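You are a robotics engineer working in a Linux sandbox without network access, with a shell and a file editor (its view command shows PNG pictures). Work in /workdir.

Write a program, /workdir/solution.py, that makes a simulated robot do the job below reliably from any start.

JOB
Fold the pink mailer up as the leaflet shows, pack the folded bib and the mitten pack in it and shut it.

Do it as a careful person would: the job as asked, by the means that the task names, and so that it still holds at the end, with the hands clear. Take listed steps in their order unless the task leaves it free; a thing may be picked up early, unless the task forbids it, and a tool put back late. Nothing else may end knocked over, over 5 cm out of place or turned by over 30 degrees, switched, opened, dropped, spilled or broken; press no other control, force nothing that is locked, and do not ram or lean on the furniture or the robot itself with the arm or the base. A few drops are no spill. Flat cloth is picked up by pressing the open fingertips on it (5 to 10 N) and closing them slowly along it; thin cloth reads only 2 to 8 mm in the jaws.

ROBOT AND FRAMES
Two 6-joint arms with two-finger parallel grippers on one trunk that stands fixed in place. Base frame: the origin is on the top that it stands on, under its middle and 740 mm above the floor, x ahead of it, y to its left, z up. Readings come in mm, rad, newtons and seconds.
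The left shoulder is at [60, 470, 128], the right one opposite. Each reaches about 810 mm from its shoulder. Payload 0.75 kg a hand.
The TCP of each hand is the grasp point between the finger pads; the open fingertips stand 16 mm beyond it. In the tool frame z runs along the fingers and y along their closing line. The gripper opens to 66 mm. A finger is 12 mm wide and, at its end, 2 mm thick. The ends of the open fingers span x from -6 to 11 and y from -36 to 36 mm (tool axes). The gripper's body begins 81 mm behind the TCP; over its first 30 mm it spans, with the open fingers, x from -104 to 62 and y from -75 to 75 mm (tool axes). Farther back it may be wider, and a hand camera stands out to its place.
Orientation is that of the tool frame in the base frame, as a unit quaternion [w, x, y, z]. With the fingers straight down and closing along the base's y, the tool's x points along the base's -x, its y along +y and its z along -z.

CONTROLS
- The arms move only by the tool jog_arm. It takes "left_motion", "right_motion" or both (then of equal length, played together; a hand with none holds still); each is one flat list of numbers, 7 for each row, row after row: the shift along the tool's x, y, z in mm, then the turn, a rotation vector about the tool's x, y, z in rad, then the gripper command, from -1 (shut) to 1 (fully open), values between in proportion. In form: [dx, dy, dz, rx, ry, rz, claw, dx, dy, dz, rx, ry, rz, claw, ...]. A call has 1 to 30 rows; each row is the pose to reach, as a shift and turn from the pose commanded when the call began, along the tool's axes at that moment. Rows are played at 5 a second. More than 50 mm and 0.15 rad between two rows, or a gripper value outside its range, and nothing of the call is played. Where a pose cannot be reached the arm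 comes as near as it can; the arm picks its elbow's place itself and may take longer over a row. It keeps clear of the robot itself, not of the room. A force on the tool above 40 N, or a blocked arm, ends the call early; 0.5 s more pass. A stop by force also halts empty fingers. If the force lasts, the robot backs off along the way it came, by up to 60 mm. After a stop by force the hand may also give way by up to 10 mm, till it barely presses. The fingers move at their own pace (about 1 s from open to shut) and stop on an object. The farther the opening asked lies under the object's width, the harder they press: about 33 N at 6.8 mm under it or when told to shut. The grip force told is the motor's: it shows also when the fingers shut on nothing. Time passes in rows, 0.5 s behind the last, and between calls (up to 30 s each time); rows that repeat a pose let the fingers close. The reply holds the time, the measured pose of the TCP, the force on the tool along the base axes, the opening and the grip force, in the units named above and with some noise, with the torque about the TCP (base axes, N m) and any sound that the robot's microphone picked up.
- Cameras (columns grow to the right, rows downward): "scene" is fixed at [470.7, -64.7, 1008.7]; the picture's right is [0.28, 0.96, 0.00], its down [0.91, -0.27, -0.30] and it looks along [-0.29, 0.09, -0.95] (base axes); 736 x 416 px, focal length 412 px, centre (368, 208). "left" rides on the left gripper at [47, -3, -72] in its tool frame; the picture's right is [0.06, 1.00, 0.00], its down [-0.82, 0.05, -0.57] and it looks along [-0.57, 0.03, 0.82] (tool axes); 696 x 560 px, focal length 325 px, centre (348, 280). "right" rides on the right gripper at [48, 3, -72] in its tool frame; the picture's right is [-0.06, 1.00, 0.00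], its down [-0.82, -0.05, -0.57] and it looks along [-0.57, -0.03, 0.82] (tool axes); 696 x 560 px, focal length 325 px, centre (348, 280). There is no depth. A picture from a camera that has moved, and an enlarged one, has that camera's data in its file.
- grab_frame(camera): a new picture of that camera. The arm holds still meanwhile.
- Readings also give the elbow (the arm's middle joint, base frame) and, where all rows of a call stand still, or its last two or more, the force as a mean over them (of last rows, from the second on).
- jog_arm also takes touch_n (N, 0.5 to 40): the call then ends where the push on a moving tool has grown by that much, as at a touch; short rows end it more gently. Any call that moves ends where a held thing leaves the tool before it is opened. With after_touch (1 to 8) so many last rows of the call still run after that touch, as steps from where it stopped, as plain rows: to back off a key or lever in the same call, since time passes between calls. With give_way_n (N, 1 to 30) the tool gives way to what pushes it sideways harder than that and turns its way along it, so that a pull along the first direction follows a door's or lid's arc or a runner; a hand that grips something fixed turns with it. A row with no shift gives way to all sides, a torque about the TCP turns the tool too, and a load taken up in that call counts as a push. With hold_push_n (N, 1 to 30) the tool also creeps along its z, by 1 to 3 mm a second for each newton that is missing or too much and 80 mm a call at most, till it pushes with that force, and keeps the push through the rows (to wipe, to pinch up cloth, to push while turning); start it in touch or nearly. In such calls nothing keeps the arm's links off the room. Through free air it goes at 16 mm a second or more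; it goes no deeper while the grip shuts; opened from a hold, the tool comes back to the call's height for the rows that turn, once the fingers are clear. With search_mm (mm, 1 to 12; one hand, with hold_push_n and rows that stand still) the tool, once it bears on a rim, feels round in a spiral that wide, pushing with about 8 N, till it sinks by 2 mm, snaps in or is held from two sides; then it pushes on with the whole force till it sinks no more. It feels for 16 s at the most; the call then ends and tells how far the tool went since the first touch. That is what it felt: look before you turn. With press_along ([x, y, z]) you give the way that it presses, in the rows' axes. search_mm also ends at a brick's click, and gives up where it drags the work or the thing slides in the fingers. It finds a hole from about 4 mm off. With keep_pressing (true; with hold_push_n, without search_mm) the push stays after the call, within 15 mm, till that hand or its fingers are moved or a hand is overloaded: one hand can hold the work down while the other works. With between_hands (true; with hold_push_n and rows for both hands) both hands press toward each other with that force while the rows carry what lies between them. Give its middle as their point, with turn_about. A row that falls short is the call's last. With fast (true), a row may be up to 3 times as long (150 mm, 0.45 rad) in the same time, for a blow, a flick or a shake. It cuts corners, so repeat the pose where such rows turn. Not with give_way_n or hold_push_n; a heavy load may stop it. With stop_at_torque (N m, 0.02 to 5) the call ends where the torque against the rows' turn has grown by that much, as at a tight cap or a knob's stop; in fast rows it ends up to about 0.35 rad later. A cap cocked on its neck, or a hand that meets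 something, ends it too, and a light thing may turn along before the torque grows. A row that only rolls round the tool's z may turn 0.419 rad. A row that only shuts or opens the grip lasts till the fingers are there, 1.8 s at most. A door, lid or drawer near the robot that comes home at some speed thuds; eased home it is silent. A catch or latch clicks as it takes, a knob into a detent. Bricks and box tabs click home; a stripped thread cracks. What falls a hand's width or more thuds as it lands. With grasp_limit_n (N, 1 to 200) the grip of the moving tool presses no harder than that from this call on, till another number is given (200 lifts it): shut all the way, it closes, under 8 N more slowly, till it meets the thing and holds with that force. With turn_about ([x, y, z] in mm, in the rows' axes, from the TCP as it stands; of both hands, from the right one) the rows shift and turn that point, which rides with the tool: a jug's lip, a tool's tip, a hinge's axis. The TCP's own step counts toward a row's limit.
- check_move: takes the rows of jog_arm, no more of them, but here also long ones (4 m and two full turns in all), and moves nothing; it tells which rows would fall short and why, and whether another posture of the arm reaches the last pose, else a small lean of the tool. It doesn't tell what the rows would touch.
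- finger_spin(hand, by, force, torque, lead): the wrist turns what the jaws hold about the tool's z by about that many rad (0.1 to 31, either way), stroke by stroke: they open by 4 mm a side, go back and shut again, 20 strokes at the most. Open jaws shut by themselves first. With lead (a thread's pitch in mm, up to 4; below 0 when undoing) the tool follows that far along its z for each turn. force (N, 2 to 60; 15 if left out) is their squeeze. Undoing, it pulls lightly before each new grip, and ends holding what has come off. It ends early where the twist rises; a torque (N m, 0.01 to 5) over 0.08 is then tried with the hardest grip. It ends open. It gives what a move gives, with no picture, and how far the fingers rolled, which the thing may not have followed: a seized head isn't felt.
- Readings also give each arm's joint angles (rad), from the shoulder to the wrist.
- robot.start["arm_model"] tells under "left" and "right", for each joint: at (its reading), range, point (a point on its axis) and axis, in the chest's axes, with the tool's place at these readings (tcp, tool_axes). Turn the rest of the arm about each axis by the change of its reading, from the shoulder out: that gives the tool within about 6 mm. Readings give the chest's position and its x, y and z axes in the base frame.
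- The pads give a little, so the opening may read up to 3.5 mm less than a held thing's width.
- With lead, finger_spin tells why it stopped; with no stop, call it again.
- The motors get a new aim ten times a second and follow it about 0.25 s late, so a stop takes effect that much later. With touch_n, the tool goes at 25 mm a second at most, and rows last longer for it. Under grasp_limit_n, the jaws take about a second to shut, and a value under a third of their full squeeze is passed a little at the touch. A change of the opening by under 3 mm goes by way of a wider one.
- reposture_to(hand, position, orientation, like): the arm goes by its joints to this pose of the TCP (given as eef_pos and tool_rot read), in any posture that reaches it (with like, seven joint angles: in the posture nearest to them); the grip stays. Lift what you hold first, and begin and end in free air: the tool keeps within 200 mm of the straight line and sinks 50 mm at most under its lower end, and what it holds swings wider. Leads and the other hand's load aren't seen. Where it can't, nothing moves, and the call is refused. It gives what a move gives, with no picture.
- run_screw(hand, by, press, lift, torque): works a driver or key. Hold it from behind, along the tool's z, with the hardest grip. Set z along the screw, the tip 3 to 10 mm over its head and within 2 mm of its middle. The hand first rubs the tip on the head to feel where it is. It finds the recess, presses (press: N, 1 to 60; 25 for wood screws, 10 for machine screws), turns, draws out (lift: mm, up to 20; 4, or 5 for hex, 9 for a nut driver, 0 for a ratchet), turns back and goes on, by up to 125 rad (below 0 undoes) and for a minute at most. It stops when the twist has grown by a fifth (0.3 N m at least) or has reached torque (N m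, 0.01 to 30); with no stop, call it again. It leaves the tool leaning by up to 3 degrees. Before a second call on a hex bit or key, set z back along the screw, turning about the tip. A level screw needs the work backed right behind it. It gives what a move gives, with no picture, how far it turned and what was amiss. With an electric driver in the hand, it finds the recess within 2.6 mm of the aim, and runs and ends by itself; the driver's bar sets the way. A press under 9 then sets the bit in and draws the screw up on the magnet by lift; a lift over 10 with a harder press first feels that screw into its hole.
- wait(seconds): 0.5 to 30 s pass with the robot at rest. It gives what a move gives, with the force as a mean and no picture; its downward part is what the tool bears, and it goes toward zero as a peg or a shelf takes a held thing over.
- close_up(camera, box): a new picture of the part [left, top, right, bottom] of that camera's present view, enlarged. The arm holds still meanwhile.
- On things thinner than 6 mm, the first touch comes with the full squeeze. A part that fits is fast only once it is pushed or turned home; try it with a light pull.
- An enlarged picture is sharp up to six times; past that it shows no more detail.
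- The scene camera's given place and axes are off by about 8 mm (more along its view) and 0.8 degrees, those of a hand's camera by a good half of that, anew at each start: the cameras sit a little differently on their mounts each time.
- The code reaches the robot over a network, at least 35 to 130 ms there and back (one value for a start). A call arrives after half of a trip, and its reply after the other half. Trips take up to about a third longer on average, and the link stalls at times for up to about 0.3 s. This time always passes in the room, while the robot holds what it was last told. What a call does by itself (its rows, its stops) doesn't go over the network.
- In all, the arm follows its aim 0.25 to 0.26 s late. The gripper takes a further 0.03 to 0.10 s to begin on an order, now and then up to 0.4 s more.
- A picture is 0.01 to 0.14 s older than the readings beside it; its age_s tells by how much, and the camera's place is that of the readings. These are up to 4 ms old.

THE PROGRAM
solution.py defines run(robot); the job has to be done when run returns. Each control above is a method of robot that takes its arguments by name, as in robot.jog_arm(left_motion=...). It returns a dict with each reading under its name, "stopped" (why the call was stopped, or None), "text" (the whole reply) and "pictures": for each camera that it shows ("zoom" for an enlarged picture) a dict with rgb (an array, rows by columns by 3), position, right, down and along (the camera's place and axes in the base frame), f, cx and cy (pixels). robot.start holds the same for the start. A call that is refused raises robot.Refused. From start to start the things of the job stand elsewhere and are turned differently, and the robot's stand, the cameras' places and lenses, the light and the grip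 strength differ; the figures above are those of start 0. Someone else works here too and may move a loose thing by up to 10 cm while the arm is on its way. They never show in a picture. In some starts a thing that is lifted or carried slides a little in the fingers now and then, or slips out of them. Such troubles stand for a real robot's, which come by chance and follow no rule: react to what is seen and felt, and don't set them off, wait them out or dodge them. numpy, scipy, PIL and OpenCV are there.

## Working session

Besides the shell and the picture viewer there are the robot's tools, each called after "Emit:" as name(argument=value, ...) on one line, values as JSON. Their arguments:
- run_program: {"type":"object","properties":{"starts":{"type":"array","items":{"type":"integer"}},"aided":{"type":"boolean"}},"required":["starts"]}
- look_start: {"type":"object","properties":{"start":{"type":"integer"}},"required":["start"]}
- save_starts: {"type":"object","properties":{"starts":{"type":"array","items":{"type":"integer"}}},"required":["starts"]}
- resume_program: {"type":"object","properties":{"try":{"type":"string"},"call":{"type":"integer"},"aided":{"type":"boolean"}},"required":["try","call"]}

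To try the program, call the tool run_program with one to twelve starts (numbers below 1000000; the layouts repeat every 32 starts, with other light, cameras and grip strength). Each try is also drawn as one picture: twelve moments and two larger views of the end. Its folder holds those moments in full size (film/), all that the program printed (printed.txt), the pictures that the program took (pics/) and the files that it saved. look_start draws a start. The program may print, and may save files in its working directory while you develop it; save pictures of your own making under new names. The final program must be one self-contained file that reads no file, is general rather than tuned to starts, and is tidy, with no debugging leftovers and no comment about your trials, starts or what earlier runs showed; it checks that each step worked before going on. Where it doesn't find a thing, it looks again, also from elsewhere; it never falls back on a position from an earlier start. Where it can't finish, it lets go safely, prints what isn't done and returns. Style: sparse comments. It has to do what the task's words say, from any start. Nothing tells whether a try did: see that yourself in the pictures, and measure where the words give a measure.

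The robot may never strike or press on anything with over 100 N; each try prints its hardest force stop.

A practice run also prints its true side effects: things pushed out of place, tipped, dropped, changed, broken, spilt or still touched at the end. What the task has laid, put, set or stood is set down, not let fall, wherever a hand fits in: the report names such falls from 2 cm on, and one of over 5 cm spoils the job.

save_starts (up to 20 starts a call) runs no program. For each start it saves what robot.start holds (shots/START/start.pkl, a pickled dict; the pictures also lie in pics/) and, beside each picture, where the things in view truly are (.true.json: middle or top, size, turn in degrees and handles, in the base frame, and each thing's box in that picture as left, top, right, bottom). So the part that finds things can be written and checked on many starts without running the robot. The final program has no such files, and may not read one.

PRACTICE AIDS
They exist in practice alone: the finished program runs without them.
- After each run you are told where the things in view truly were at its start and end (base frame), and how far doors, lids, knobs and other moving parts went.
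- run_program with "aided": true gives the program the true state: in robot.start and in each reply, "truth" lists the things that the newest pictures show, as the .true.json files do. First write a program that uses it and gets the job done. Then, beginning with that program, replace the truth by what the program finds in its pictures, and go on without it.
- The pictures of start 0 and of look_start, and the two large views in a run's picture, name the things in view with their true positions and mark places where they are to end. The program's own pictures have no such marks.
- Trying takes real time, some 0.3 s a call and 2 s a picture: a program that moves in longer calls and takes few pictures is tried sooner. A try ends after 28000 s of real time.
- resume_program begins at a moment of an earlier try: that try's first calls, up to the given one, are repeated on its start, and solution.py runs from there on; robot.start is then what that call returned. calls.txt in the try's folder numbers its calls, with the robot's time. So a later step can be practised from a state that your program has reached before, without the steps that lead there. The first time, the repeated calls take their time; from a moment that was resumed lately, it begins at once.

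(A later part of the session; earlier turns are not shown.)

```bash
cd /workdir; cat src/a_geom.py src/b_arm.py
```

```text
import cv2
import numpy as np
from scipy.optimize import least_squares
from scipy.spatial import cKDTree
from scipy.spatial.transform import Rotation

X, Y, Z = np.eye(3)
HANDS = ("left", "right")
SIDE = {"left": 1, "right": -1}


class Failed(Exception):
    pass


def vec(*v):
    return np.array(v, float)


def unit(v):
    v = np.asarray(v, float)
    return v / np.linalg.norm(v)


def expm(w):
    return cv2.Rodrigues(np.asarray(w, float).reshape(3, 1))[0]


def logm(R):
    w = 0.5 * vec(R[2, 1] - R[1, 2], R[0, 2] - R[2, 0], R[1, 0] - R[0, 1])
    s, c = np.linalg.norm(w), (np.trace(R) - 1) / 2
    if c < -0.9:
        return Rotation.from_matrix(R).as_rotvec()
    return w * (np.arctan2(s, c) / s) if s > 1e-9 else w


def rot(axis, degrees):
    return expm(unit(axis) * np.radians(degrees))


def sind(a):
    return np.sin(np.radians(a))


def cosd(a):
    return np.cos(np.radians(a))


def pose(R=np.eye(3), p=(0, 0, 0)):
    T = np.eye(4)
    T[:3, :3], T[:3, 3] = R, p
    return T


def inv(T):
    return pose(T[:3, :3].T, -T[:3, :3].T @ T[:3, 3])


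def apply(T, P):
    return np.asarray(P, float) @ T[:3, :3].T + T[:3, 3]


def twist(x):
    """Pose from a shift (mm) and a turn (degrees)."""
    return pose(expm(np.radians(x[3:6])), x[:3])


def flat(x, y, yaw):
    return pose(rot(Z, yaw), (x, y, 0))


def yaw_of(T):
    return np.degrees(np.arctan2(T[1, 0], T[0, 0]))


def frame(z, x):
    z, x = unit(z), np.asarray(x, float)
    x = unit(x - z * (x @ z))
    return np.c_[x, np.cross(z, x), z]


def orthonormal(M):
    u, _, v = np.linalg.svd(M)
    return u @ v


def blend(A, B, t):
    R = A[:3, :3] @ expm(t * logm(A[:3, :3].T @ B[:3, :3]))
    return pose(R, A[:3, 3] + t * (B[:3, 3] - A[:3, 3]))


def apart(A, B):
    return np.linalg.norm(A[:3, 3] - B[:3, 3]), np.linalg.norm(logm(A[:3, :3].T @ B[:3, :3]))


# ---------------------------------------------------------------- arms

TIP = vec(2.5, 0, 17.0)  # middle of the fingertips in the tool frame
TURNING = [0, 1, 3, 4, 5, 6]
STIFFNESS = vec(80, 265, 227, 25, 40, 10.4) * 1000  # N mm / rad
LAG = np.radians([(0, 0.34), (0.1, 0.058), (0.105, 0.064), (0.55, 0.09), (0.5, 0.09), (0, 0.28)])
NO_PUSH = np.zeros(3)


class Arm:
    """Kinematics of one arm, with its calibration and its lag behind the command."""

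    def __init__(self, hand, start):
        model, chest = start["arm_model"][hand], np.array(start["chest position"])
        self.hand, self.side = hand, SIDE[hand]
        self.zero = np.array(model["at"])[TURNING]
        self.limits = np.array(model["range"])[TURNING]
        self.points = np.array(model["point"])[TURNING] + chest
        self.axes = np.array([unit(model["axis"][i]) for i in TURNING])
        self.home = pose(orthonormal(np.array(model["tool_axes"]).T), model["tcp"] + chest)
        self.set_errors(np.zeros(17))
        self.lag = LAG.copy()
        self.heading, self.lags, self.push, self.anchored = np.zeros(6), [], NO_PUSH, False
        self.read(start)
        self.command, self.aim, self.grip = self.reading, self.q, 1.0

    def set_errors(self, x):
        """Foot pose (6), joint offsets (5) and camera mount (6)."""
        foot = pose(p=self.points[0])
        self.errors = x
        self.foot = foot @ twist(x[:6]) @ inv(foot)
        self.offsets = np.radians(np.r_[0, x[6:11]])
        self.mount = twist(x[11:17])

    def chain(self, q):
        R, t, points, axes = np.eye(3), np.zeros(3), [], []
        for point, axis, angle in zip(self.points, self.axes, q - self.zero):
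            points.append(R @ point + t)
            axes.append(R @ axis)
            R = R @ expm(axis * angle)
            t = points[-1] - R @ point
        return pose(R, t) @ self.home, np.array(points), np.array(axes)

    def nominal(self, q):
        return self.chain(q)[0]

    def inverse(self, T, q):
        weight = vec(1, 1, 1, 200, 200, 200)
        for _ in range(50):
            now, points, axes = self.chain(q)
            e = np.r_[T[:3, 3] - now[:3, 3], logm(T[:3, :3] @ now[:3, :3].T)] * weight
            if np.linalg.norm(e) < 0.03:
                break
            J = np.c_[np.cross(axes, now[:3, 3] - points), axes].T * weight[:, None]
            d = np.linalg.solve(J.T @ J + 30 * np.eye(6), J.T @ e)
            q = np.clip(q + d * min(1, 0.3 / abs(d).max()), *self.limits.T)
        return q, np.linalg.norm(e)

    def tip_at(self, q):
        return self.foot @ self.nominal(q + self.offsets) @ pose(p=TIP)

    def solve(self, T, q=None):
        """Joint readings that put the fingertips truly at T, and the miss."""
        seed = (self.aim if q is None else q) + self.offsets
        q, miss = self.inverse(inv(self.foot) @ T @ pose(p=-TIP), seed)
        return q - self.offsets, miss

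    def posture(self, T, then=()):
        """Joint readings for T from which the further poses can be followed, with the forearm rolled least."""
        def roomy(q, miss):
            return miss < 1 and np.minimum(q - self.limits[:, 0], self.limits[:, 1] - q).min() > 0.08

        def leads_on(q):
            for A, B in zip((T, *then), then):
                for t in (0.25, 0.5, 0.75, 1):
                    q, miss = self.solve(blend(A, B, t), q)
                    if not roomy(q, miss):
                        return False
            return True

        found = [self.solve(T, np.r_[self.zero[:3], turn, bend, roll])
                 for turn in (0, 2, -2) for bend in (1.2, -0.9) for roll in (0, 2, -2)]
        for q in sorted((q for q, miss in found if roomy(q, miss)), key=lambda q: abs(q[3]) + (q[4] * self.aim[4] < 0) / 2):
            if leads_on(q):
                return q
        raise Failed(f"the {self.hand} hand cannot reach {np.round(T[:3, 3])}")

    def correction(self, q):
        return self.foot @ self.nominal(q + self.offsets) @ inv(self.nominal(q))

    @property
    def tip(self):
        return self.tip_at(self.q)

    @property
    def target(self):
        return self.tip_at(self.aim)

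    def read(self, reply):
        w, x, y, z = reply[self.hand + "_tool_rot"]
        self.reading = pose(Rotation.from_quat([x, y, z, w]).as_matrix(), reply[self.hand + "_eef_pos"])
        self.q = self.inverse(self.reading, np.array(reply[self.hand + "_joint angles"])[TURNING])[0]
        self.opening = reply[self.hand + "_grip_width"]
        self.force = np.array(reply[self.hand + "_wrist_force"])

    def gravity(self, q):
        T, points, axes = self.chain(q)
        masses = [(1, (points[1] + points[2]) / 2, 1.4), (2, (points[2] + points[4]) / 2, 1.0),
                  (3, points[4], 0.45), (5, T[:3, 3] - 115 * T[:3, 2], 1.0)]
        torque = np.zeros(6)
        for last, centre, mass in masses:
            lever = (centre - points[:last + 1]) * mass * 9.81e-3
            torque[:last + 1] += axes[:last + 1, 1] * lever[:, 0] - axes[:last + 1, 0] * lever[:, 1]
        return torque

    def drag(self, q):
        """What each joint's lag is made of: the weight on it, and friction that grows with that weight."""
        torque = self.gravity(q)
        return np.c_[torque, -self.heading * (1 + abs(torque) * (0, 1, 1, 0, 0, 0))]

    def learn_lag(self):
        """Fit sag and friction to the lags seen after moves through free air."""
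        self.lags.append((self.drag(self.q), abs(self.heading) > 0.99, self.q - self.inverse(self.command, self.q)[0]))
        drag, moved, lag = map(np.array, zip(*self.lags[-40:]))
        for j, trust in enumerate((1.5, 6, 6, 3, 2, 2)):
            A, b = np.r_[drag[moved[:, j], j], np.eye(2) * trust], np.r_[lag[moved[:, j], j], LAG[j] * trust]
            self.lag[j] = np.linalg.lstsq(A, b, rcond=None)[0]

    def jacobian(self, q):
        T, points, axes = self.chain(q)
        return self.foot[:3, :3] @ np.cross(axes, apply(T, TIP) - points).T

    def shortfall(self):
        """The push that would make up for how far the fingertips lag behind their aim."""
        J = self.jacobian(self.aim)
        return np.linalg.solve(J / STIFFNESS @ J.T + 0.3 * np.eye(3), (self.target - self.tip)[:3, 3])

    def row(self, q, push, grip):
        """Take q as the next aim and give the commanded pose that leads there and pushes so."""
        self.heading = np.clip(self.heading + (q - self.aim) / np.radians(0.05), -1, 1)
        self.aim, self.push, self.grip = q, push, grip
        lead = push @ self.jacobian(q) / STIFFNESS - (self.drag(q) * self.lag).sum(1)
        return self.nominal(np.clip(q + lead, *self.limits.T))


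def grip_for(opening):
    return min(1.0, opening / 33 - 1)


class Step:
    """A fingertip pose to reach, the push to give there and the grip command."""

    def __init__(self, T, push=NO_PUSH, grip=None):
        self.T, self.push, self.grip = T, np.asarray(push, float), grip


class Rig:
    """Moves both hands along true fingertip poses."""

    def __init__(self, robot):
        self.robot = robot
        self.arms = {hand: Arm(hand, robot.start) for hand in HANDS}
        self.reply = robot.start

    def __getitem__(self, hand):
        return self.arms[hand]

    def take(self, reply):
        self.reply = reply
        for arm in self.arms.values():
            arm.read(reply)

    def picture(self, camera, box=None):
        if box is None:
            return self.robot.grab_frame(camera=camera)["pictures"][camera]
        return self.robot.close_up(camera=camera, box=[int(v) for v in box])["pictures"]["zoom"]

    def anchor(self, hand, q=None):
        """Go by the joints to a posture; this also makes the command known, from which rows count."""
        arm = self[hand]
        q = arm.q if q is None else q
        T = arm.row(q, NO_PUSH, arm.grip)
        x, y, z, w = Rotation.from_matrix(T[:3, :3]).as_quat().tolist()
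        self.take(self.robot.reposture_to(hand=hand, position=T[:3, 3].tolist(), orientation=[w, x, y, z],
                                          like=np.insert(q, 2, 0).tolist()))
        arm.command, arm.anchored = T, True

    def play(self, tracks, hold=1, **options):
        """Run lists of (joints, push, grip); tells whether they ran to their end."""
        count = max(map(len, tracks.values())) + hold
        for hand in tracks:
            if not self[hand].anchored:
                self.anchor(hand)
        for first in range(0, count, 30):
            motions, last = {}, {}
            for hand, track in tracks.items():
                arm, rows = self[hand], []
                for i in range(first, min(count, first + 30)):
                    last[hand] = arm.row(*track[min(i, len(track) - 1)])
                    step = inv(arm.command) @ last[hand]
                    rows += [*step[:3, 3], *logm(step[:3, :3]), arm.grip]
                motions[hand + "_motion"] = [float(v) for v in rows]
            self.take(self.robot.jog_arm(**motions, **options))
            for hand in tracks:
                self[hand].command = last[hand]
            if self.reply["stopped"] or "out of reach" in self.reply["text"]:
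                for arm in self.arms.values():
                    arm.command, arm.aim, arm.heading = arm.reading, arm.q, np.zeros(6)
                    arm.push, arm.anchored = NO_PUSH, False
                return False
        return True

    def move(self, speed=100, hold=1, options={}, **paths):
        """Straight lines through the given steps or poses, at speed mm/s."""
        tracks = {hand: [] for hand in paths}
        now = {hand: (self[hand].target, self[hand].aim, self[hand].push, self[hand].grip) for hand in paths}
        turn = min(0.1, 0.03 + speed / 1000)
        for i in range(max(map(len, paths.values()))):
            goals = {hand: path[min(i, len(path) - 1)] for hand, path in paths.items()}
            goals = {hand: goal if isinstance(goal, Step) else Step(goal) for hand, goal in goals.items()}
            count = 1
            for hand, goal in goals.items():
                shift, angle = apart(now[hand][0], goal.T)
                rise = np.linalg.norm(goal.push - now[hand][2])
                count = max(count, int(max(shift / (speed / 5), angle / turn, rise / 1.5) + 0.99))
            for hand, goal in goals.items():
                T, q, push, grip = now[hand]
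                grip = grip if goal.grip is None else goal.grip
                for t in np.arange(1, count + 1) / count:
                    q, miss = self[hand].solve(blend(T, goal.T, t), q)
                    if miss > 3:
                        raise Failed(f"the {hand} hand cannot reach {np.round(goal.T[:3, 3])}")
                    tracks[hand].append((q, push + (goal.push - push) * t, grip))
                now[hand] = goal.T, q, goal.push, grip
        return self.play(tracks, hold, **options)

    def grip(self, hand, opening, **options):
        arm = self[hand]
        self.play({hand: [(arm.aim, arm.push, grip_for(opening))]}, hold=2 + int(abs(arm.opening - opening) / 14), **options)
        return arm.opening

    def follow(self, hand, steps, speed=50, extra=NO_PUSH, most=8):
        """Step by step against a load, adding the push that proves to be missing."""
        for step in steps:
            if not self.move(speed, **{hand: [Step(step.T, step.push + extra, step.grip)]}):
                raise Failed("the card jammed")
            note(self, "follow", hand, extra)
            extra = extra + 0.8 * self[hand].shortfall()
            extra *= min(1, most / np.linalg.norm(extra))
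        return extra

    def swing(self, goals, grips={}):
        """Through free air, by the joints."""
        count = 1
        for hand, q in goals.items():
            arm = self[hand]
            if q[4] * arm.aim[4] < 0.05:
                self.anchor(hand, q + (arm.aim - q) * min(1, 0.02 / (abs(arm.aim - q).max() + 1e-6)))
                note(self, "flip", hand, np.degrees(arm.q - q))
            way = [arm.nominal(arm.aim + (q - arm.aim) * t) for t in np.linspace(0, 1, 9)]
            for A, B in zip(way, way[1:]):
                d, a = apart(A, B)
                count = max(count, int(8 * max(d / 36, a / 0.115)) + 1)
        shares = np.r_[np.arange(1, count) / count, 1 - 0.3 / count, 1]
        if not self.play({hand: [(self[hand].aim + (q - self[hand].aim) * t, NO_PUSH, grips.get(hand, self[hand].grip))
                                 for t in shares] for hand, q in goals.items()}, hold=2):
            raise Failed("an arm was stopped on its way")
        for hand in goals:
            self[hand].learn_lag()
```

```bash
cd /workdir; cat src/e_card.py src/f_fold.py
```

```text
# ---------------------------------------------------------------- the mailer

HINGE, SKIN = 1.3, 1.2  # height of the creases' axes and half the card's thickness


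def both_sides(half):
    return half + [(x, -y) for x, y in half[::-1]]


ENDS = {1: "front", -1: "back"}
BASE = both_sides([(-54, 88.3), (54, 88.3)])
WALL = both_sides([(54, 85), (117, 85)])
EAR = [(57.7, 85), (57.7, 131), (61.6, 135), (99.2, 135), (113.5, 110), (115, 85)]
OUTER = [(-55.5, 88.3), (-55.5, 151.2), (55.5, 151.2), (55.5, 88.3)]
TOP = [(-51, 151.2), (-51, 158.1), (51, 158.1), (51, 151.2)]
INNER = [(-51, 158.1), (-48.3, 219.7), (48.3, 219.7), (51, 158.1)]
LID = both_sides([(116.7, 77), (222.5, 77)])
WING = [(120, 77.2), (125, 95), (140.4, 113.8), (164.8, 131.5), (197, 131.7), (216.5, 77.2)]
FLAP = both_sides([(222.5, 73), (262, 72), (276, 63), (279.7, 52)])


def crease_x(x, angle):
    return pose(p=(x, 0, HINGE)) @ pose(rot(-Y, angle)) @ pose(p=(-x, 0, -HINGE))


def crease_y(y, angle):
    return pose(p=(0, y, HINGE)) @ pose(rot(X, angle)) @ pose(p=(0, -y, -HINGE))


def wall(angle):
    return crease_x(54, angle)


def ear(wall_angle, angle):
    return wall(wall_angle) @ crease_y(84.9, angle)


def mirror(end, side):
    return np.diag([end, side, 1, 1.0])


def panels(angles):
    """Pose and outline of every panel in the mailer's axes, each named as its crease is."""
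    lid = mirror(-1, 1) @ wall(angles["back"]) @ crease_x(116.7, angles["lid"])
    found = {"base": (np.eye(4), BASE), "lid": (lid, LID), "flap": (lid @ crease_x(222.5, angles["flap"]), FLAP)}
    for end, name in ENDS.items():
        found[name] = mirror(end, 1) @ wall(angles[name]), WALL
    for hand, side in SIDE.items():
        for end, name in ENDS.items():
            found[f"{hand} {name} ear"] = mirror(end, side) @ ear(angles[name], angles[f"{hand} {name} ear"]), EAR
        found[f"{hand} wing"] = lid @ mirror(1, side) @ crease_y(77.2, angles[f"{hand} wing"]), WING
        T = mirror(1, side)
        for name, outline in (("outer", OUTER), ("top", TOP), ("inner", INNER)):
            T = T @ crease_y(outline[0][1], angles[f"{hand} {name}"])
            found[f"{hand} {name}"] = T, outline
    return found


def inside(outline, points):
    corners = np.array(outline, "f4")
    return np.array([cv2.pointPolygonTest(corners, (float(x), float(y)), False) >= 0 for x, y in points[:, :2]])


_T = np.linspace(0, 1, 48)[:, None]
FINGER = np.concatenate([vec(x0, y0, 0) * (1 - _T) + vec(x1, y1, -70) * _T
                         for x0, x1 in ((-5.5, -34.5), (5.5, 25.5)) for y0, y1 in ((0, 5), (2, 30))])


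def fingertip(R, point, finger=NO_PUSH, opening=66):
    """Pose with the inner edge of one fingertip at a point: that of the finger lying toward a direction."""
    return pose(R, vec(*point) - R[:, 1] * np.sign(R[:, 1] @ finger) * (opening + 1.2) / 2)


def against(panel, outline, R, spot, finger=NO_PUSH, opening=0):
    """Pose in which a finger (or both, if shut) just touches a panel's underside, its tip at a spot of it."""
    under = -panel[:3, 2]
    tip = apply(panel, (*spot, HINGE - SKIN))
    side = np.sign(R[:, 1] @ finger)
    points = np.concatenate([FINGER * (1, s, 1) for s in ([side] if side else [1, -1])])
    points = apply(inv(panel) @ pose(R, tip), points)
    depth = points[inside(outline, points), 2].max(initial=HINGE - SKIN) - HINGE + SKIN
    return fingertip(R, tip + depth * under, finger, opening)


def hull(near, far, step=12):
    """Points on a tapering block between two rectangles (x0, x1, y0, y1, z)."""
    sizes = np.maximum(abs(np.diff(near))[:3], abs(np.diff(far))[:3])[::2]
    u, v, w = np.meshgrid(*[np.linspace(0, 1, int(size / step) + 2) for size in (*sizes, near[4] - far[4])])
    u, v, w = (t[(u % 1 == 0) | (v % 1 == 0) | (w % 1 == 0)] for t in (u, v, w))
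    x0, x1, y0, y1, z = np.outer(near, 1 - w) + np.outer(far, w)
    return np.c_[x0 + u * (x1 - x0), y0 + v * (y1 - y0), z]


JAW = np.r_[hull((-5.5, 5.5, 0, 2, 0), (-34.5, 25.5, 5, 30, -70)), hull((-34, 26, 5, 30, -77), (-33, 28, 0, 36, -98))]
BODY = np.concatenate([hull((*box, front), (*box, back)) for *box, front, back in (
    (-31, 26, -75, 75, -98, -128), (27, 60, -22, 22, -82, -128), (-107, -30, -30, 30, -117, -159),
    (-41, 36, -38, 38, -128, -232))])


def hand_points(T, opening):
    jaw = JAW + (0, opening / 2, 0)
    return apply(T, np.r_[jaw, jaw * (1, -1, 1), BODY])


def park(job, *hands):
    for hand in hands:
        travel(job, hand, job.rig[hand].tip_at(parked(job.rig[hand])), 66)


def card_points(job):
    clouds = []
    for T, outline in panels(job.angles).values():
        (x0, y0), (x1, y1) = np.min(outline, 0), np.max(outline, 0)
        points = hull((x0, x1, y0, y1, HINGE), (x0, x1, y0, y1, HINGE), 7)
        clouds.append(apply(job.base @ T, points[inside(outline, points)]))
    return np.concatenate(clouds)


def travel(job, hand, T, opening, then=()):
    """Take a hand to a pose through free air, round the card, the robot's post and the other hand."""
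    arm, other = job.rig[hand], job.rig[HANDS[hand == "left"]]
    obstacles = cKDTree(np.r_[card_points(job), hand_points(other.tip, other.opening)])

    def clearance(q):
        P = np.concatenate([hand_points(arm.tip_at(q), w) for w in {round(arm.opening), opening}])
        radius = np.hypot(P[:, 0], P[:, 1])
        post = np.minimum(radius - 22, np.maximum(radius - 50, P[:, 2] - 105))
        return min(obstacles.query(P, distance_upper_bound=25)[0].min(), post.min(), P[:, 2].min() - 2, 22)

    def along(a, b):
        count = int(abs(b - a) @ (0.5, 0.5, 0.5, 0.2, 0.25, 0.1) * 60) + 2
        return min(clearance(a + (b - a) * t) for t in np.linspace(0, 1, count))

    def aside(q, out, up):
        q, miss = arm.solve(pose(p=(0, out * arm.side, up)) @ arm.tip_at(q), q)
        return [q] if miss < 1 else []

    start, goal = arm.aim, arm.posture(T, then)
    enough, best = min(clearance(start), clearance(goal), 16) - 2, (-np.inf, None)
    detours = [[]] + [[q for end, use in ((start, first), (goal, last)) if use for q in aside(end, *shift)]
                      for shift in ((0, 50), (60, 50), (0, 120), (90, 110), (160, 170), (0, 220))
                      for first, last in ((1, 0), (0, 1), (1, 1))]
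    for detour in detours:
        way = [start, *detour, goal]
        best = max(best, (min(map(along, way, way[1:])), way), key=lambda option: option[0])
        if best[0] >= enough:
            break
    if best[0] < max(enough, 8): note(job.rig, "TIGHT", hand, np.r_[best[0], enough, np.degrees(start), np.degrees(goal)])
    for q in best[1][1:]:
        job.rig.swing({hand: q}, {hand: grip_for(opening)})


class Corner:
    """The mailer's axes mirrored so that the chosen end lies at +x and the chosen hand's side at +y."""

    def __init__(self, job, hand, end=1):
        self.job, self.rig, self.hand, self.end = job, job.rig, hand, end
        self.other = HANDS[hand == "left"]
        self.mirror, self.flip = mirror(end, SIDE[hand]), mirror(1, end * SIDE[hand])

    def world(self, T):
        return self.job.base @ self.mirror @ T @ self.flip

    def local(self, T):
        return self.mirror @ inv(self.job.base) @ T @ self.flip

    def step(self, T, push=NO_PUSH, opening=None, base=None):
        axes = (self.job.base if base is None else base) @ self.mirror
        return Step(axes @ T @ self.flip, axes[:3, :3] @ push, None if opening is None else grip_for(opening))

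    def axis(self, direction):
        return (self.job.base @ self.mirror)[:3, :3] @ direction

    def both(self, speed, paths, hold=1):
        if not self.rig.move(speed, hold, **paths):
            raise Failed("a hand met something")

    def move(self, speed, *steps, hand=None, hold=1):
        self.both(speed, {hand or self.hand: [s if isinstance(s, Step) else self.step(s) for s in steps]}, hold)

    def go(self, T, opening, then=(), hand=None):
        then = [step.T if isinstance(step, Step) else self.world(step) for step in then]
        travel(self.job, hand or self.hand, self.world(T), opening, then)

    def hold(self, R, x, y, force=16, height=25):
        """The other hand presses the card onto the table."""
        T = pose(R, (x, y, 3.5))
        self.go(T @ pose(p=(0, 0, -height)), 0, [T], hand=self.other)
        self.move(110, T @ pose(p=(0, 0, -14)), hand=self.other)
        self.move(40, T, self.step(T, -force * Z), hand=self.other)

    def let_go(self, height=25):
        T = self.local(self.rig[self.other].target)
        self.move(110, T, T @ pose(p=(0, 0, -height)), hand=self.other)


# ---------------------------------------------------------------- folding

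WALL_SPRING, EAR_SPRING = 2.5, 0.85  # N mm per degree, folded slowly


def slide(job, goal, spots, force=7):
    """Both hands press on the mailer's floor and take it to a new place on the table."""
    rig, start = job.rig, job.base
    touch = {hand: pose(leaning(-100, 16, 90), (*spot, 3.5)) for hand, spot in spots.items()}
    corners = [Corner(job, hand) for hand in HANDS]
    for c in corners:
        c.go(pose(p=(0, 0, 22)) @ touch[c.hand], 0)
    rig.move(40, **{c.hand: [c.step(touch[c.hand]), c.step(touch[c.hand], -force * Z)] for c in corners})
    seats = {c.hand: inv(start) @ c.world(touch[c.hand]) for c in corners}
    ways = [blend(start, goal, t) for t in np.linspace(0, 1, 9)]
    paths = {hand: [Step(B @ seat, force * (0.4 * unit((B @ seat - A @ seat)[:3, 3]) - Z)) for A, B in zip(ways, ways[1:])]
             for hand, seat in seats.items()}
    before = [rig[hand].tip[:3, 3] for hand in HANDS]
    if not rig.move(45, **{hand: path + [Step(path[-1].T, -force * Z)] for hand, path in paths.items()}):
        raise Failed("the mailer would not slide")
    after = [rig[hand].tip[:3, 3] for hand in HANDS]
    for hand in HANDS: note(rig, "slid", hand)
    turn = np.degrees(np.angle(complex(*(after[0] - after[1])[:2]) / complex(*(before[0] - before[1])[:2])))
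    job.base = flat(*np.mean(after, 0)[:2], turn) @ flat(*-np.mean(before, 0)[:2], 0) @ start
    rig.move(60, **{hand: [rig[hand].tip, pose(p=(0, 0, 25)) @ rig[hand].tip] for hand in HANDS})


def pry(c, x, edge, length, lift):
    """Lift a flat flap by pushing on its edge toward its crease and carrying that edge upward."""
    arm, holder = c.rig[c.hand], c.rig[c.other]

    def at(y, z):
        return fingertip(leaning(-90, 20, 90), (x, y, z), -Z)

    def braced(step, force):
        return {c.hand: [step], c.other: [Step(held.T, held.push + force * c.axis(Y))]}

    held = Step(holder.target, holder.push)
    c.go(at(edge + 12, 25), 66)
    c.move(40, at(edge + 8, 7), c.step(at(edge + 6, 1.5), -3 * Z), c.step(at(edge + 2, 1.5), vec(0, -3, -4)))
    c.both(15, braced(c.step(at(edge, 1.5), vec(0, -12, -4)), 3))
    note(c.rig, "pry", c.hand)
    c.both(15, braced(c.step(at(edge - 1, 1), -13 * Y), 5))
    start = c.local(arm.tip)[:3, 3] - at(0, 0)[:3, 3]
    note(c.rig, "pry", c.hand, start)

    def arc(a):
        out = vec(0, cosd(a), sind(a))
        return c.step(at(*(start + length * (out - Y))[1:]), -13 * out)

    c.move(15, arc(0), arc(6), hold=0)
    note(c.rig, "lift", c.hand)
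    c.move(35, *[arc(a) for a in np.linspace(6, lift, 6)])
    note(c.rig, "pried", c.hand)
    c.job.robot.wait(seconds=1.5)
    end = c.local(arm.target)
    c.both(50, braced(c.step(end), 0))
    c.move(70, pose(p=(0, 10, 5)) @ end, pose(p=(0, edge + 12 - start[1] + length * (1 - cosd(lift)), 5)) @ end)


def ear_grip(angle, bend=None, skew=23, spot=(87, 104)):
    """Fingers on an ear from its free end; it bends as its wall turns, which keeps the hand off the table."""
    bend = np.interp(angle, (0, 45, 90, 120, 150), (45, 35, 5, -12, -28)) if bend is None else bend
    return ear(angle, bend) @ pose(frame((-sind(skew), -cosd(skew), 0), -X), (*spot, HINGE))


def turning(c, base, angle):
    return c.step(ear_grip(angle), -np.interp(angle, (0, 90, 150), (2, 3, 9)) * Z, base=base)


def pinch_ear(c, then):
    """Slide a finger along the table under the pried-up ear, and shut."""
    def at(y, z):
        return fingertip(ear_grip(0, skew=0)[:3, :3], (80, y, z), -Z, 36)

    c.go(at(152, 22), 36, [ear_grip(0), *then])
    c.move(50, at(146, 6), c.step(at(145, 2.5), -Z))
    c.move(35, c.step(at(118, 2.5), -Z), ear_grip(0))
    note(c.rig, "under", c.hand)
    c.rig.grip(c.hand, 0)
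    note(c.rig, "pinched", c.hand)


def roll_wall(c, stand, finish, top=148):
    """With an ear in the fingers: draw the mailer to a place, overfold the wall and set it upright."""
    job, start = c.job, c.job.base
    c.move(60, *[turning(c, blend(start, stand, t), 0) for t in (0.25, 0.5, 0.75, 1)])
    job.base = stand
    note(c.rig, "drawn", c.hand)
    for a in np.linspace(30, top, 5):
        c.move(60, *[turning(c, stand, b) for b in (a - 20, a - 10, a)])
        note(c.rig, f"rolled{a}", c.hand)
    job.robot.wait(seconds=4)
    c.move(60, *[turning(c, stand, a) for a in np.linspace(top, 84, 7)])
    note(c.rig, "upright", c.hand)
    c.move(70, *[turning(c, blend(stand, finish, t), 84) for t in np.linspace(0, 1, 6)])
    job.base = finish
    note(c.rig, "drawn", c.hand)
    c.move(40, ear_grip(84))
    c.rig.grip(c.hand, 30)
    c.move(80, ear_grip(84) @ pose(p=(0, 0, -60)))
    job.angles[ENDS[c.end]] = 84


def fold_ear(c):
    """One finger sweeps an ear round its crease, then both squeeze it against its wall."""
    panel, R = wall(min(84, c.job.angles[ENDS[c.end]])), frame((-sind(27), -cosd(27), 0), -X)

    def at(y, depth):
        return fingertip(wall(90)[:3, :3] @ R, (apply(panel, (79, y, depth))[0], y, 26), -X)

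    def straddle(opening):
        return wall(87) @ pose(R, (84, 64, opening / 2 + 0.5))

    # Pushed low and far out, or else the wall gives way and jams the ear on the table.
    sweep = [c.step(at(86.5 + 41 * cosd(a), 41 * sind(a) - 1), -vec(cosd(a), sind(a), 0) * a / 40) for a in range(15, 121, 15)]
    c.go(at(123, -24) @ pose(p=(0, 0, -32)), 66, [at(123, -24), straddle(11)])
    c.move(70, at(123, -24), at(125, -4))
    c.move(35, *sweep)
    c.move(50, straddle(11))
    c.rig.grip(c.hand, 11)
    c.job.robot.wait(seconds=4)
    note(c.rig, "squeezed", c.hand)
    c.rig.grip(c.hand, 42)
    c.move(50, straddle(44), straddle(44) @ pose(p=(0, 0, -35)))
    c.move(90, straddle(44) @ pose(p=(0, 0, -85)))
    c.job.angles[f"{c.hand} {ENDS[c.end]} ear"] = 90


def raise_side(c):
    """Slide a finger under the pried-up side wall and crease it against the ears."""
    def at(y, z, lean):
        return fingertip(leaning(-90, lean, 90), (8, y, z), -Z)

    arc = [c.step(at(89.5 + 52 * cosd(a), HINGE + 52 * sind(a), np.interp(a, (30, 90), (60, 25))),
                  vec(0, -sind(a), cosd(a)) * a / 28) for a in range(30, 91, 15)]
    c.go(at(238, 20, 60), 66, [at(200, 4, 60), *arc])
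    c.move(50, at(232, 6, 60), c.step(at(230, 2.5, 60), -Z))
    c.move(45, c.step(at(205, 2.5, 60), -Z), at(185, 12, 60))
    note(c.rig, "under", c.hand)
    c.move(45, *arc)
    c.job.robot.wait(seconds=4)
    note(c.rig, "raised", c.hand)
    c.move(70, *[Step(step.T) for step in arc[:0:-1]], at(132, 34, 50), at(132, 34, 50) @ pose(p=(0, 0, -95)))
    c.job.angles[c.hand + " outer"] = 52
    note(c.rig, "off", c.hand)


def roll_side(c):
    """One finger rolls the inner wall over the ears while the other backs the outer wall."""
    def at(y, z, lean, opening=66, push=NO_PUSH):
        return c.step(fingertip(leaning(-90, lean, 90), (10, y, z), -Y, opening), push, opening)

    over = [at(166, 84, 32), at(140, 92, 32), at(112, 102, 32), at(84, 102, 32), at(58, 90, 32), at(45, 78, 31),
            at(41, 65, 30, push=-2 * Z)]
    down = [at(41, 56, 25, 56, -2 * Z), at(44, 46, 19, 50, -2 * Z), at(49, 37, 14, 43, -2 * Z), at(55, 31, 11, 36, -2 * Z),
            at(62, 27, 9, 29, -Z), at(69, 25, 7, 21), at(75, 24, 6, 15), at(80, 24, 6, 8)]
    c.go(c.local(at(190, 100, 32).T), 66, over + down)
    for step in over + down:
        c.move(45, step); note(c.rig, "roll", c.hand)
    c.move(30, at(80, 24, 6, 8, -8 * Z))
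    note(c.rig, "seated", c.hand)
    c.move(30, at(80, 24, 6, 8))
    c.rig.grip(c.hand, 30)
    c.move(80, at(70, 24, 6, 30), at(78, 100, 6, 30))
    note(c.rig, "off", c.hand)
```

```bash
cd /workdir; cat src/c_vision.py src/d_calib.py; cat dev/dbg.py dev/mk.sh; cat dev/e24.py; echo ------; cat dev/e25.py
```

```text
# ---------------------------------------------------------------- pictures

CARD = 3.0
# Half of the blank's outline; x runs from the lid to the front wall, y across.
OUTLINE = [
    [(106.3, 0), (107.5, 5.4), (112, 9.4), (117.2, 11), (117.2, 85), (115, 86.5), (113.5, 110), (99.2, 135),
     (61.6, 135), (57.7, 131)],
    [(55.5, 138), (55.5, 152)], [(51.2, 153), (48.3, 219.7), (39.2, 219.7)], [(17.4, 219.7), (0, 219.7)],
    [(0, 219.7), (-17.4, 219.7)], [(-39.2, 219.7), (-48.3, 219.7), (-51.2, 153)], [(-55.5, 152), (-55.5, 138)],
    [(-57.7, 131), (-61.6, 135), (-99.3, 135), (-113.6, 110.5), (-115.2, 86.5)],
    [(-121.6, 86), (-125, 95), (-131, 104), (-140.4, 113.8), (-151, 122.6), (-164.8, 131.5), (-197, 131.7),
     (-216.3, 78.5)],
    [(-223.3, 73), (-257, 72.8), (-266, 71), (-274, 66), (-278, 59.5), (-279.7, 52), (-279.7, 0)]]
SLOTS = [[(x + 11.3 * s, 82.2 - 2.3 * s), (x - 11.3 * s, 82.2 - 2.3 * s)] for x in (-28.4, 28.4) for s in (1, -1)]
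FINGER_CORNERS = vec((7.7, -33.6, 17.5), (-2.6, -33.6, 17.3), (7.7, 33.6, 17.5), (-2.6, 33.6, 17.3))


def edge_samples(lines, step=4.0):
    """Points along both halves of the given lines, with their outward normals."""
    points, normals = [], []
    for line in lines:
        for a, b in zip(vec(*line), vec(*line[1:])):
            length = np.linalg.norm(b - a)
            count = int(length / step) if length > 5 else 0
            for side in (1, -1):
                for k in range(count):
                    x, y = a + (b - a) * (k + 0.5) / count
                    points.append((x, y * side, CARD))
                    normals.append(((b - a)[1] / length, -(b - a)[0] / length * side, 0))
    return vec(*points), vec(*normals)


BLANK_EDGES = edge_samples(OUTLINE + SLOTS)


def camera_pose(picture):
    return pose(orthonormal(np.c_[picture["right"], picture["down"], picture["along"]]), picture["position"])


def pixels(picture, P):
    """Pixels of points given in the camera's axes."""
    return P[..., :2] / np.maximum(P[..., 2:], 1) * picture["f"] + (picture["cx"], picture["cy"])


def on_plane(picture, camera, uv, height):
    uv = np.asarray(uv, float)
    rays = np.c_[(uv - (picture["cx"], picture["cy"])) / picture["f"], np.ones(len(uv))] @ camera[:3, :3].T
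    return camera[:3, 3] + rays * ((height - camera[2, 3]) / np.minimum(rays[:, 2], -0.05))[:, None]


def sample(image, uv):
    return cv2.remap(image, (uv[..., 0] - 0.5).astype("f4"), (uv[..., 1] - 0.5).astype("f4"), cv2.INTER_LINEAR,
                     borderMode=cv2.BORDER_REPLICATE)


def magenta(rgb):
    r, g, b = np.moveaxis(rgb.astype("f4"), 2, 0)
    return r + b - 2 * g


def pink_mask(rgb):
    smooth = cv2.GaussianBlur(rgb, (0, 0), 1.0)
    share = magenta(smooth) / (smooth.sum(2) + 40.0)
    return share > max(0.06, 0.5 * np.percentile(share, 99.5))


def find_blank(picture, camera):
    """Rough pose of the flat blank, by trying all turns of its shape on the pink area."""
    scale, half = 4.0, 200
    grid = (np.dstack(np.meshgrid(*[np.arange(-half, half)] * 2, indexing="ij")) * scale)
    ground = np.dstack([grid, np.full(grid.shape[:2], CARD)])
    uv = pixels(picture, apply(inv(camera), ground))
    pink = sample(pink_mask(picture["rgb"]).astype("f4"), uv)
    bright = sample(picture["rgb"].max(2).astype("f4"), uv)
    seen = (uv > 0).all(2) & (uv < picture["rgb"].shape[1::-1]).all(2) & (bright > 0.4 * np.median(bright[pink > 0.5]))
    score = ((2 * pink - 1) * seen).astype("f4")
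    half_outline = vec(*[p for line in OUTLINE for p in line])
    shape = np.r_[half_outline, half_outline[::-1] * (1, -1)]
    best = (-np.inf,)
    for yaw in range(-180, 180, 3):
        template = np.zeros((151, 151), "f4")
        corners = shape @ rot(Z, yaw)[:2, :2].T / scale + 75
        cv2.fillPoly(template, [np.round(corners[:, ::-1]).astype("i4")], 1.0)
        _, value, _, (j, i) = cv2.minMaxLoc(cv2.matchTemplate(score, template, cv2.TM_CCORR))
        best = max(best, (value / template.sum(), (i + 75 - half) * scale, (j + 75 - half) * scale, yaw))
    return flat(*best[1:]), best[0]


def fit_blank(picture, guess, reaches=(40, 30, 22, 15, 10, 7, 5, 4, 3, 3), edges=BLANK_EDGES):
    """Pose of the flat blank in the camera's axes, the middle of what was seen, and the share of edges found."""
    colour, bright = magenta(picture["rgb"]), picture["rgb"].max(2).astype("f4")
    level, dark, T = np.percentile(colour, 97), 0.33 * np.percentile(bright, 90), guess
    for reach in reaches:
        P, N = apply(T, edges[0]), edges[1] @ T[:3, :3].T
        uv = pixels(picture, P)
        inside = (P[:, 2] > 30) & (uv > 4).all(1) & (uv < vec(*colour.shape[::-1]) - 4).all(1)
        if inside.sum() < 30:
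            return guess, guess[:3, 3], 0.0
        P, N, uv = P[inside], N[inside], uv[inside]
        n = (pixels(picture, P + 0.1 * np.cross(T[:3, 2], N)) - uv)[:, ::-1] * (1, -1)
        n *= (np.sign(((pixels(picture, P + 0.1 * N) - uv) * n).sum(1)) / np.linalg.norm(n, axis=1))[:, None]
        steps = np.arange(-reach - 1, reach + 1.01, 0.5)
        profile = sample(cv2.GaussianBlur(colour, (0, 0), max(0.8, reach / 12)), uv[:, None] + steps[:, None] * n[:, None])
        fall, steps = profile[:, :-2] - profile[:, 2:], steps[1:-1]
        k = np.clip((fall * np.exp(-0.5 * (steps / reach) ** 2)).argmax(1), 1, len(steps) - 2)
        a, b, c = (fall[np.arange(len(k)), k + d] for d in (-1, 0, 1))
        shift = steps[k] + 0.25 * np.clip((a - c) / np.minimum(a - 2 * b + c, -1e-6), -2, 2)
        beyond = sample(bright, (uv + (shift + 9)[:, None] * n)[:, None])[:, 0]
        good = (b > 0.1 * level / max(1, reach / 10)) & (beyond > dark)
        if good.sum() < 30:
            return guess, guess[:3, 3], 0.0
        P, n, shift = P[good], n[good], shift[good]
        pull = np.c_[n, -(n * P[:, :2]).sum(1) / P[:, 2]] * picture["f"] / P[:, 2:]
        middle, x = P.mean(0), np.zeros(6)
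        J = np.c_[pull, np.cross(P - middle, pull)]
        for _ in range(6):
            rest = shift - J @ x
            spread = max(0.35, 1.5 * np.median(abs(rest)))
            w = 1 / (1 + (rest / spread / 1.5) ** 2) ** 2 / spread ** 2
            x = np.linalg.solve(J.T @ (J * w[:, None]) + np.diag([0.01] * 3 + [300] * 3), J.T @ (w * shift))
        T = pose(expm(x[3:]), middle + x[:3]) @ pose(p=-middle) @ T
    return T, middle, (abs(shift - J @ x) < 1).sum() / inside.sum()


def find_finger_corners(pictures):
    """The two inner corners of each open fingertip, in pixels."""
    stack = np.sort([cv2.GaussianBlur(p["rgb"][..., 0].astype("f4"), (0, 0), 0.7) for p in pictures], axis=0)
    light = stack[-max(1, len(pictures) // 3):].mean(0)
    width = light.shape[1]
    dark = light < 0.5 * (np.median(light[150:280, 300:400]) + np.percentile(light[280:420], 10))
    labels = cv2.connectedComponents(cv2.morphologyEx(dark.astype("u1"), cv2.MORPH_OPEN, np.ones((3, 3))))[1]

    def edge(a, b, outward):
        shares, steps = np.linspace(0, 1, 14), np.arange(-7, 7.01, 0.25)
        for _ in range(2):
            n = unit(b - a)[::-1] * (1, -1)
            n *= np.sign(n @ outward)
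            rise = np.diff(sample(light, (a + shares[:, None] * (b - a))[:, None] + steps[:, None] * n), axis=1)
            rise = np.maximum(rise - 0.5 * rise.max(1, keepdims=True), 1e-9)
            slope, level = np.polyfit(shares, rise @ (steps[1:] - 0.125) / rise.sum(1), 1)
            a, b = a + level * n, b + (level + slope) * n
        return np.cross([*a, 1], [*b, 1])

    corners = []
    for side, columns in ((-1, slice(120, width // 2)), (1, slice(width // 2, width - 120))):
        part = np.zeros_like(labels)
        part[130:340, columns] = labels[130:340, columns]
        points = np.argwhere(part == np.bincount(part[part > 0]).argmax())[:, ::-1] + 0.5
        a = points[(points @ (0.6 * side, 0.8)).argmin()]
        near = points[np.linalg.norm(points - a, axis=1) < 60]
        b = near[(near @ (0.99 * side, 0.13)).argmin()]
        end = edge(a + 0.2 * (b - a), a + 0.8 * (b - a), (-side, 0))
        for flank in (edge(a + (12 * side, 2), a + (45 * side, 11), (0, -1)),
                      edge(b + (3 * side, 7), b + (18 * side, 42), (-side, 0))):
            crossing = np.cross(end, flank)
            corners.append(crossing[:2] / crossing[2])
    return vec(*corners)


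# ---------------------------------------------------------------- calibration

DOWN = frame(-Z, -X)
CAMERA = vec(47, 0, -72) - TIP
ERROR_SPREAD = vec(4, 4, 5, 0.8, 0.8, 2, 1.5, 1.5, 4, 2, 3, 6, 6, 6, 0.5, 0.5, 0.5)


def leaning(azimuth, lean, roll=0):
    """Fingers leaning from the vertical toward an azimuth; at roll 0 the camera rides on the upper side."""
    return rot(Z, azimuth) @ rot(Y, -lean) @ frame(-Z, X) @ rot(Z, roll)


def parked(arm):
    return arm.solve(pose(DOWN, (290, 400 * arm.side, 230)), arm.zero)[0]


def viewpoints(arm, blank, count):
    """Reachable views of the blank whose joint angles differ as much as they can."""
    rng, found = np.random.default_rng(0), []
    for _ in range(600):
        R = leaning(arm.side * rng.uniform(-165, -15), rng.uniform(0, 55), rng.uniform(-180, 180))
        sight = R @ unit((-0.45, 0, 0.9))
        spot = apply(blank, (rng.uniform(-20, 30), arm.side * rng.uniform(-10, 70), 0))
        tip = spot - sight * rng.uniform(190, 290) - R @ CAMERA
        if sight[2] > -0.65 or tip[2] < 70 or min(np.hypot(*(tip - k * R[:, 2])[:2]) for k in (0, 110, 220)) < 170:
            continue
        q, miss = arm.solve(pose(R, tip), parked(arm))
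        if miss < 1 and abs(q[3]) < 1.2 and 0.45 < q[2] and 0.45 < q[4] < 2.1 and abs(q[5]) < 2.8:
            found.append(q)
        if len(found) == 50:
            break
    if len(found) < count:
        raise Failed("the mailer lies out of the hands' sight")
    found, weight = vec(*found), vec(3, 2, 1.5, 2, 2, 0.6)
    chosen = [found[np.linalg.norm((found - found.mean(0)) * weight, axis=1).argmin()]]
    while len(chosen) < count:
        gaps = np.linalg.norm((found[:, None] - chosen) * weight, axis=2).min(1)
        chosen.append(found[gaps.argmax()])
    return sorted(chosen, key=lambda q: q[5])


def solve_errors(rig, views, corners, blank):
    """Errors of both arms and the blank's pose, from views of the blank and of the fingertips."""
    def residuals(x):
        out = [x[:34] / np.tile(ERROR_SPREAD, 2) * 0.35]
        sheet = blank @ flat(*x[34:])
        for i, hand in enumerate(HANDS):
            arm = rig[hand]
            arm.set_errors(x[17 * i:17 * i + 17])
            for view in views[hand]:
                camera = arm.correction(view["q"]) @ camera_pose(view["picture"]) @ arm.mount
                error = inv(view["blank"] @ inv(sheet) @ camera)
                out += [apply(error, view["middle"]) - view["middle"], np.degrees(logm(error[:3, :3])) * 4]
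            if hand in corners:
                seat, picture, seen = corners[hand]
                out.append(1.5 * (pixels(picture, apply(inv(seat @ arm.mount), FINGER_CORNERS)) - seen).ravel())
        return np.concatenate(out)

    fit = least_squares(residuals, np.r_[rig["left"].errors, rig["right"].errors, 0, 0, 0], max_nfev=8)
    return blank @ flat(*fit.x[34:]), np.sqrt(np.mean(residuals(fit.x)[34:] ** 2))


def calibrate(rig, blank, count=8):
    views, corners = {hand: [] for hand in HANDS}, {}
    for hand in HANDS:
        arm, offset = rig[hand], np.eye(4)
        for q in viewpoints(arm, blank, count):
            rig.swing({hand: q})
            picture = rig.picture(hand)
            camera = arm.correction(arm.q) @ camera_pose(picture) @ arm.mount
            rough, _ = find_blank(picture, camera)
            fits = [fit_blank(picture, inv(camera) @ guess) for guess in (offset @ blank, rough)]
            seen, middle, share = max(fits, key=lambda fit: fit[2])
            if share > 0.5:
                views[hand].append(dict(q=arm.q, picture=picture, blank=seen, middle=middle,
                                        seat=inv(arm.reading) @ camera_pose(picture)))
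                offset = camera @ seen @ inv(blank)
        rig.swing({hand: parked(arm)})
        seats = np.mean([view["seat"] for view in views[hand]], axis=0)
        corners[hand] = (pose(orthonormal(seats[:3, :3]), seats[:3, 3]), picture,
                         find_finger_corners([view["picture"] for view in views[hand]]))
    blank, rest = solve_errors(rig, views, corners, blank)
    print("calibrated", [len(v) for v in views.values()], round(rest, 2))
    return blank


# ---- development helpers
import pickle, os, collections
np.set_printoptions(precision=1, suppress=True, linewidth=200)
TRUTH = {}
SEEN = set()
def short(n): return n.replace('pink mailer ', '').replace('right ', 'R').replace('left ', 'L').replace(' wall', '').replace('wall ', '').replace(' ', '_')
class Spy:
    def __init__(s, robot): s._r = robot; s.start = robot.start; s.Refused = robot.Refused; s.calls = 0; s.note(robot.start)
    def note(s, r):
        if 'truth' in r:
            SEEN.clear()
            for t in r['truth']: TRUTH[short(t['name'])] = t; SEEN.add(short(t['name']))
        if r.get('stopped'): print('   STOP', r['stopped'][:150])
        extra = [l[:160] for l in r['text'].split('\n') if l and 'left_eef_pos' in r and not l.startswith(('clock', 'left_', 'right_', 'chest', 'left joints', 'right joints', 'stop'))]
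        if extra: print('   TXT', extra)
        return r
    def __getattr__(s, n):
        def f(**k): s.calls += 1; return s.note(getattr(s._r, n)(**k))
        return f
def true_box():
    m = TRUTH['pink_mailer']; return flat(*m['centre'][:2], m['yaw'] - 90)
def angles():
    m = TRUTH.get('pink_mailer')
    if not m: return ''
    return f"B{m['centre'][0]:.0f},{m['centre'][1]:.0f},{m['centre'][2]:.0f} {m['yaw']-90:.0f}° " + (f"t{m['tilt']} " if m['tilt'] else '') + ' '.join(f"{n}{'' if n in SEEN else '?'}={t['now']:.0f}" for n, t in sorted(TRUTH.items()) if abs(t.get('now', 0)) > 0.4)
def fm(v,n=1): return ','.join(f'{x:.{n}f}' for x in np.round(v,n)+0)
def show(rig, tag, box, *hands):
    o = f"#{rig.robot.calls} {tag}"
    for h in hands:
        a = rig[h]; T = inv(box) @ a.tip; G = inv(box) @ a.target
        o += f" |{h[0]} {fm(G[:3,3],0)} e {fm(T[:3,3]-G[:3,3])} F {fm(box[:3,:3].T@a.force,0)}" + (f" w{a.opening:.1f}" if 0.5<a.opening<65 else '')
    print(o, '|', angles())
def save(rig, name, **more):
    pickle.dump(dict(more, arms=rig.arms if False else {h: {k: v for k, v in vars(a).items()} for h, a in rig.arms.items()}), open(name + '.pkl', 'wb'))
    print('saved', name, 'at call', rig.robot.calls)
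def restore(robot, blob):
    d = pickle.loads(blob); rig = Rig.__new__(Rig); rig.robot = robot; rig.reply = robot.start; rig.arms = {}
    for h, v in d['arms'].items():
        a = Arm.__new__(Arm); vars(a).update(v); rig.arms[h] = a
        q = a.q; a.read(robot.start)
        if apart(a.tip_at(q), a.tip)[0] > 25:
            a.command, a.aim, a.anchored, a.push, a.heading = a.reading, a.q, False, NO_PUSH, np.zeros(6); a.grip = -1 if a.opening < 8 else 1
    return rig, d
import atexit
LOG = []
_play = Rig.play
def _logged(s, tracks, *a, **k):
    r = _play(s, tracks, *a, **k)
    LOG.append(dict(call=s.robot.calls, moved=list(tracks), reply={k: v for k, v in s.reply.items() if k not in ('pictures', 'text')},
                    **{h: dict(q=x.q, aim=x.aim, command=x.command, heading=x.heading.copy(), n=len(tracks.get(h, [])), last=[t[0] for t in tracks.get(h, [])[-3:]]) for h, x in s.arms.items()}))
    return r
Rig.play = _logged
def dump_log(): pickle.dump(LOG, open('log.pkl', 'wb'))
JOB = [None]
def note(rig, tag, hand=None, more=None):
    box = JOB[0].base if JOB[0] else np.eye(4)
    o = f"#{rig.robot.calls} {tag}"
    if hand:
        a = rig[hand]; T = inv(box) @ a.tip; G = inv(box) @ a.target
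        o += f" {hand[0]} {fm(G[:3,3],0)} e {fm(T[:3,3]-G[:3,3],0)} P {fm(box[:3,:3].T@a.push,0)} F{np.linalg.norm(rig['left'].force):.0f}/{np.linalg.norm(rig['right'].force):.0f}" + (f" w{a.opening:.0f}" if 0.5<a.opening<65 else '')
    if more is not None and tag != 'follow': o += ' ' + fm(more)
    now = angles().split(); print(o, '|', ' '.join(w for w in now if w not in PREV)); PREV[:] = now
PREV = []
class Job:
    def __init__(s, robot, rig, base): s.robot, s.rig, s.base = robot, rig, base; s.angles = collections.defaultdict(float); JOB[0] = s
def resume(robot):
    robot = Spy(robot); rig, d = restore(robot, BLOB); job = Job(robot, rig, d['blank']); job.bias = d.get('bias'); job.angles.update(d.get('angles', {})); return job
def relook(job):
    if 'centre' not in TRUTH.get('pink_mailer', {}): return
    if job.bias is None: job.bias = job.base @ inv(true_box())
    e = inv(job.bias @ true_box()) @ job.base; print('  relook off', fm(e[:2,3]), round(yaw_of(e),1))
    job.base = job.bias @ true_box()
    for k, v in true_angles().items(): job.angles[k] = v
def tname(k): return {'flap': 'tuck_flap'}.get(k, k.replace('left ', 'R').replace('right ', 'L').replace('wing', 'lid_wing').replace(' ', '_'))
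def true_angles(): return {k: TRUTH[tname(k)]['now'] for k in panels(collections.defaultdict(float)) if tname(k) in TRUTH and k != 'base'}
def keep(job, name): save(job.rig, name, blank=job.base, bias=job.bias, angles=dict(job.angles))
ASSUME = {}
TOUCH = set()
#!/bin/bash
# mk.sh experiment.py [state.pkl]
cd /workdir
cat src/[a-y]_*.py dev/dbg.py > solution.py
if [ -n "$2" ]; then python3 -c "import sys;print('BLOB =',repr(open('$2','rb').read()))" >> solution.py; fi
cat $1 >> solution.py
python3 -m py_compile solution.py
def run(robot):
    job=resume(robot); rig=job.rig; rig.picture('scene'); relook(job)
    c=Corner(job,'left',1)
    for i in range(3):
        pry(c,0,219.7,65,55); rig.picture('left'); note(rig,'off'); job.angles['left top']=job.angles['left inner']=9; relook(job)
        A=true_angles(); h=apply(panels(collections.defaultdict(float,A))['left inner'][0],(0,220,0))[2]; print('end height',h)
        if h>10: break
    else: return
    raise_side(c); relook(job); keep(job,'a5')
    roll_side(c)
    rig.picture('left'); rig.picture('scene'); note(rig,'end'); relook(job); keep(job,'a6')
------
def run(robot):
    job=resume(robot); rig=job.rig; rig.picture('scene'); relook(job)
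    c=Corner(job,'left',1)
    for k,(x,edge,lean,push,press) in enumerate([(0,219.7,20,12,2),(28,223,20,12,2),(0,219.7,20,12,7),(0,219.7,45,12,3),(0,219.7,3,12,3)]):
        R=leaning(-90,lean,90); print('variant',x,lean,push,press)
        def at(y,z): return fingertip(R,(x,y,z),-Z)
        c.go(at(edge+12,25),66)
        c.move(40, at(edge + 8, 7), at(edge + 6, 1.5), c.step(at(edge + 6, 1.5), -press * Z))
        c.move(15, c.step(at(edge, 1.5), vec(0, -5, -press)), c.step(at(edge, 1.5), vec(0, -push, -press)))
        start = c.local(c.rig[c.hand].tip)[:3, 3] - at(0, 0)[:3, 3]
        note(rig,'pry','left',start)
        if k<2: rig.picture('left',(230,150,470,340))
        for a in (0,3,8,16,30):
            out = vec(0, cosd(a), sind(a)); c.move(30,c.step(at(*(start + 65 * (out - Y))[1:]), -push * out)); note(rig,f'a{a}','left')
            if rig['left'].tip[2,3]>0 and c.local(rig['left'].tip)[1,3]-c.local(rig['left'].target)[1,3]<-8: break
        end = c.local(c.rig[c.hand].target)
        c.move(50, end, pose(p=(0, 10, 6)) @ end, pose(p=(0, 25, 10)) @ end); note(rig,'off'); relook(job)
        if abs(TRUTH['Rinner']['now'])+abs(TRUTH['Rtop']['now'])>5: break
```

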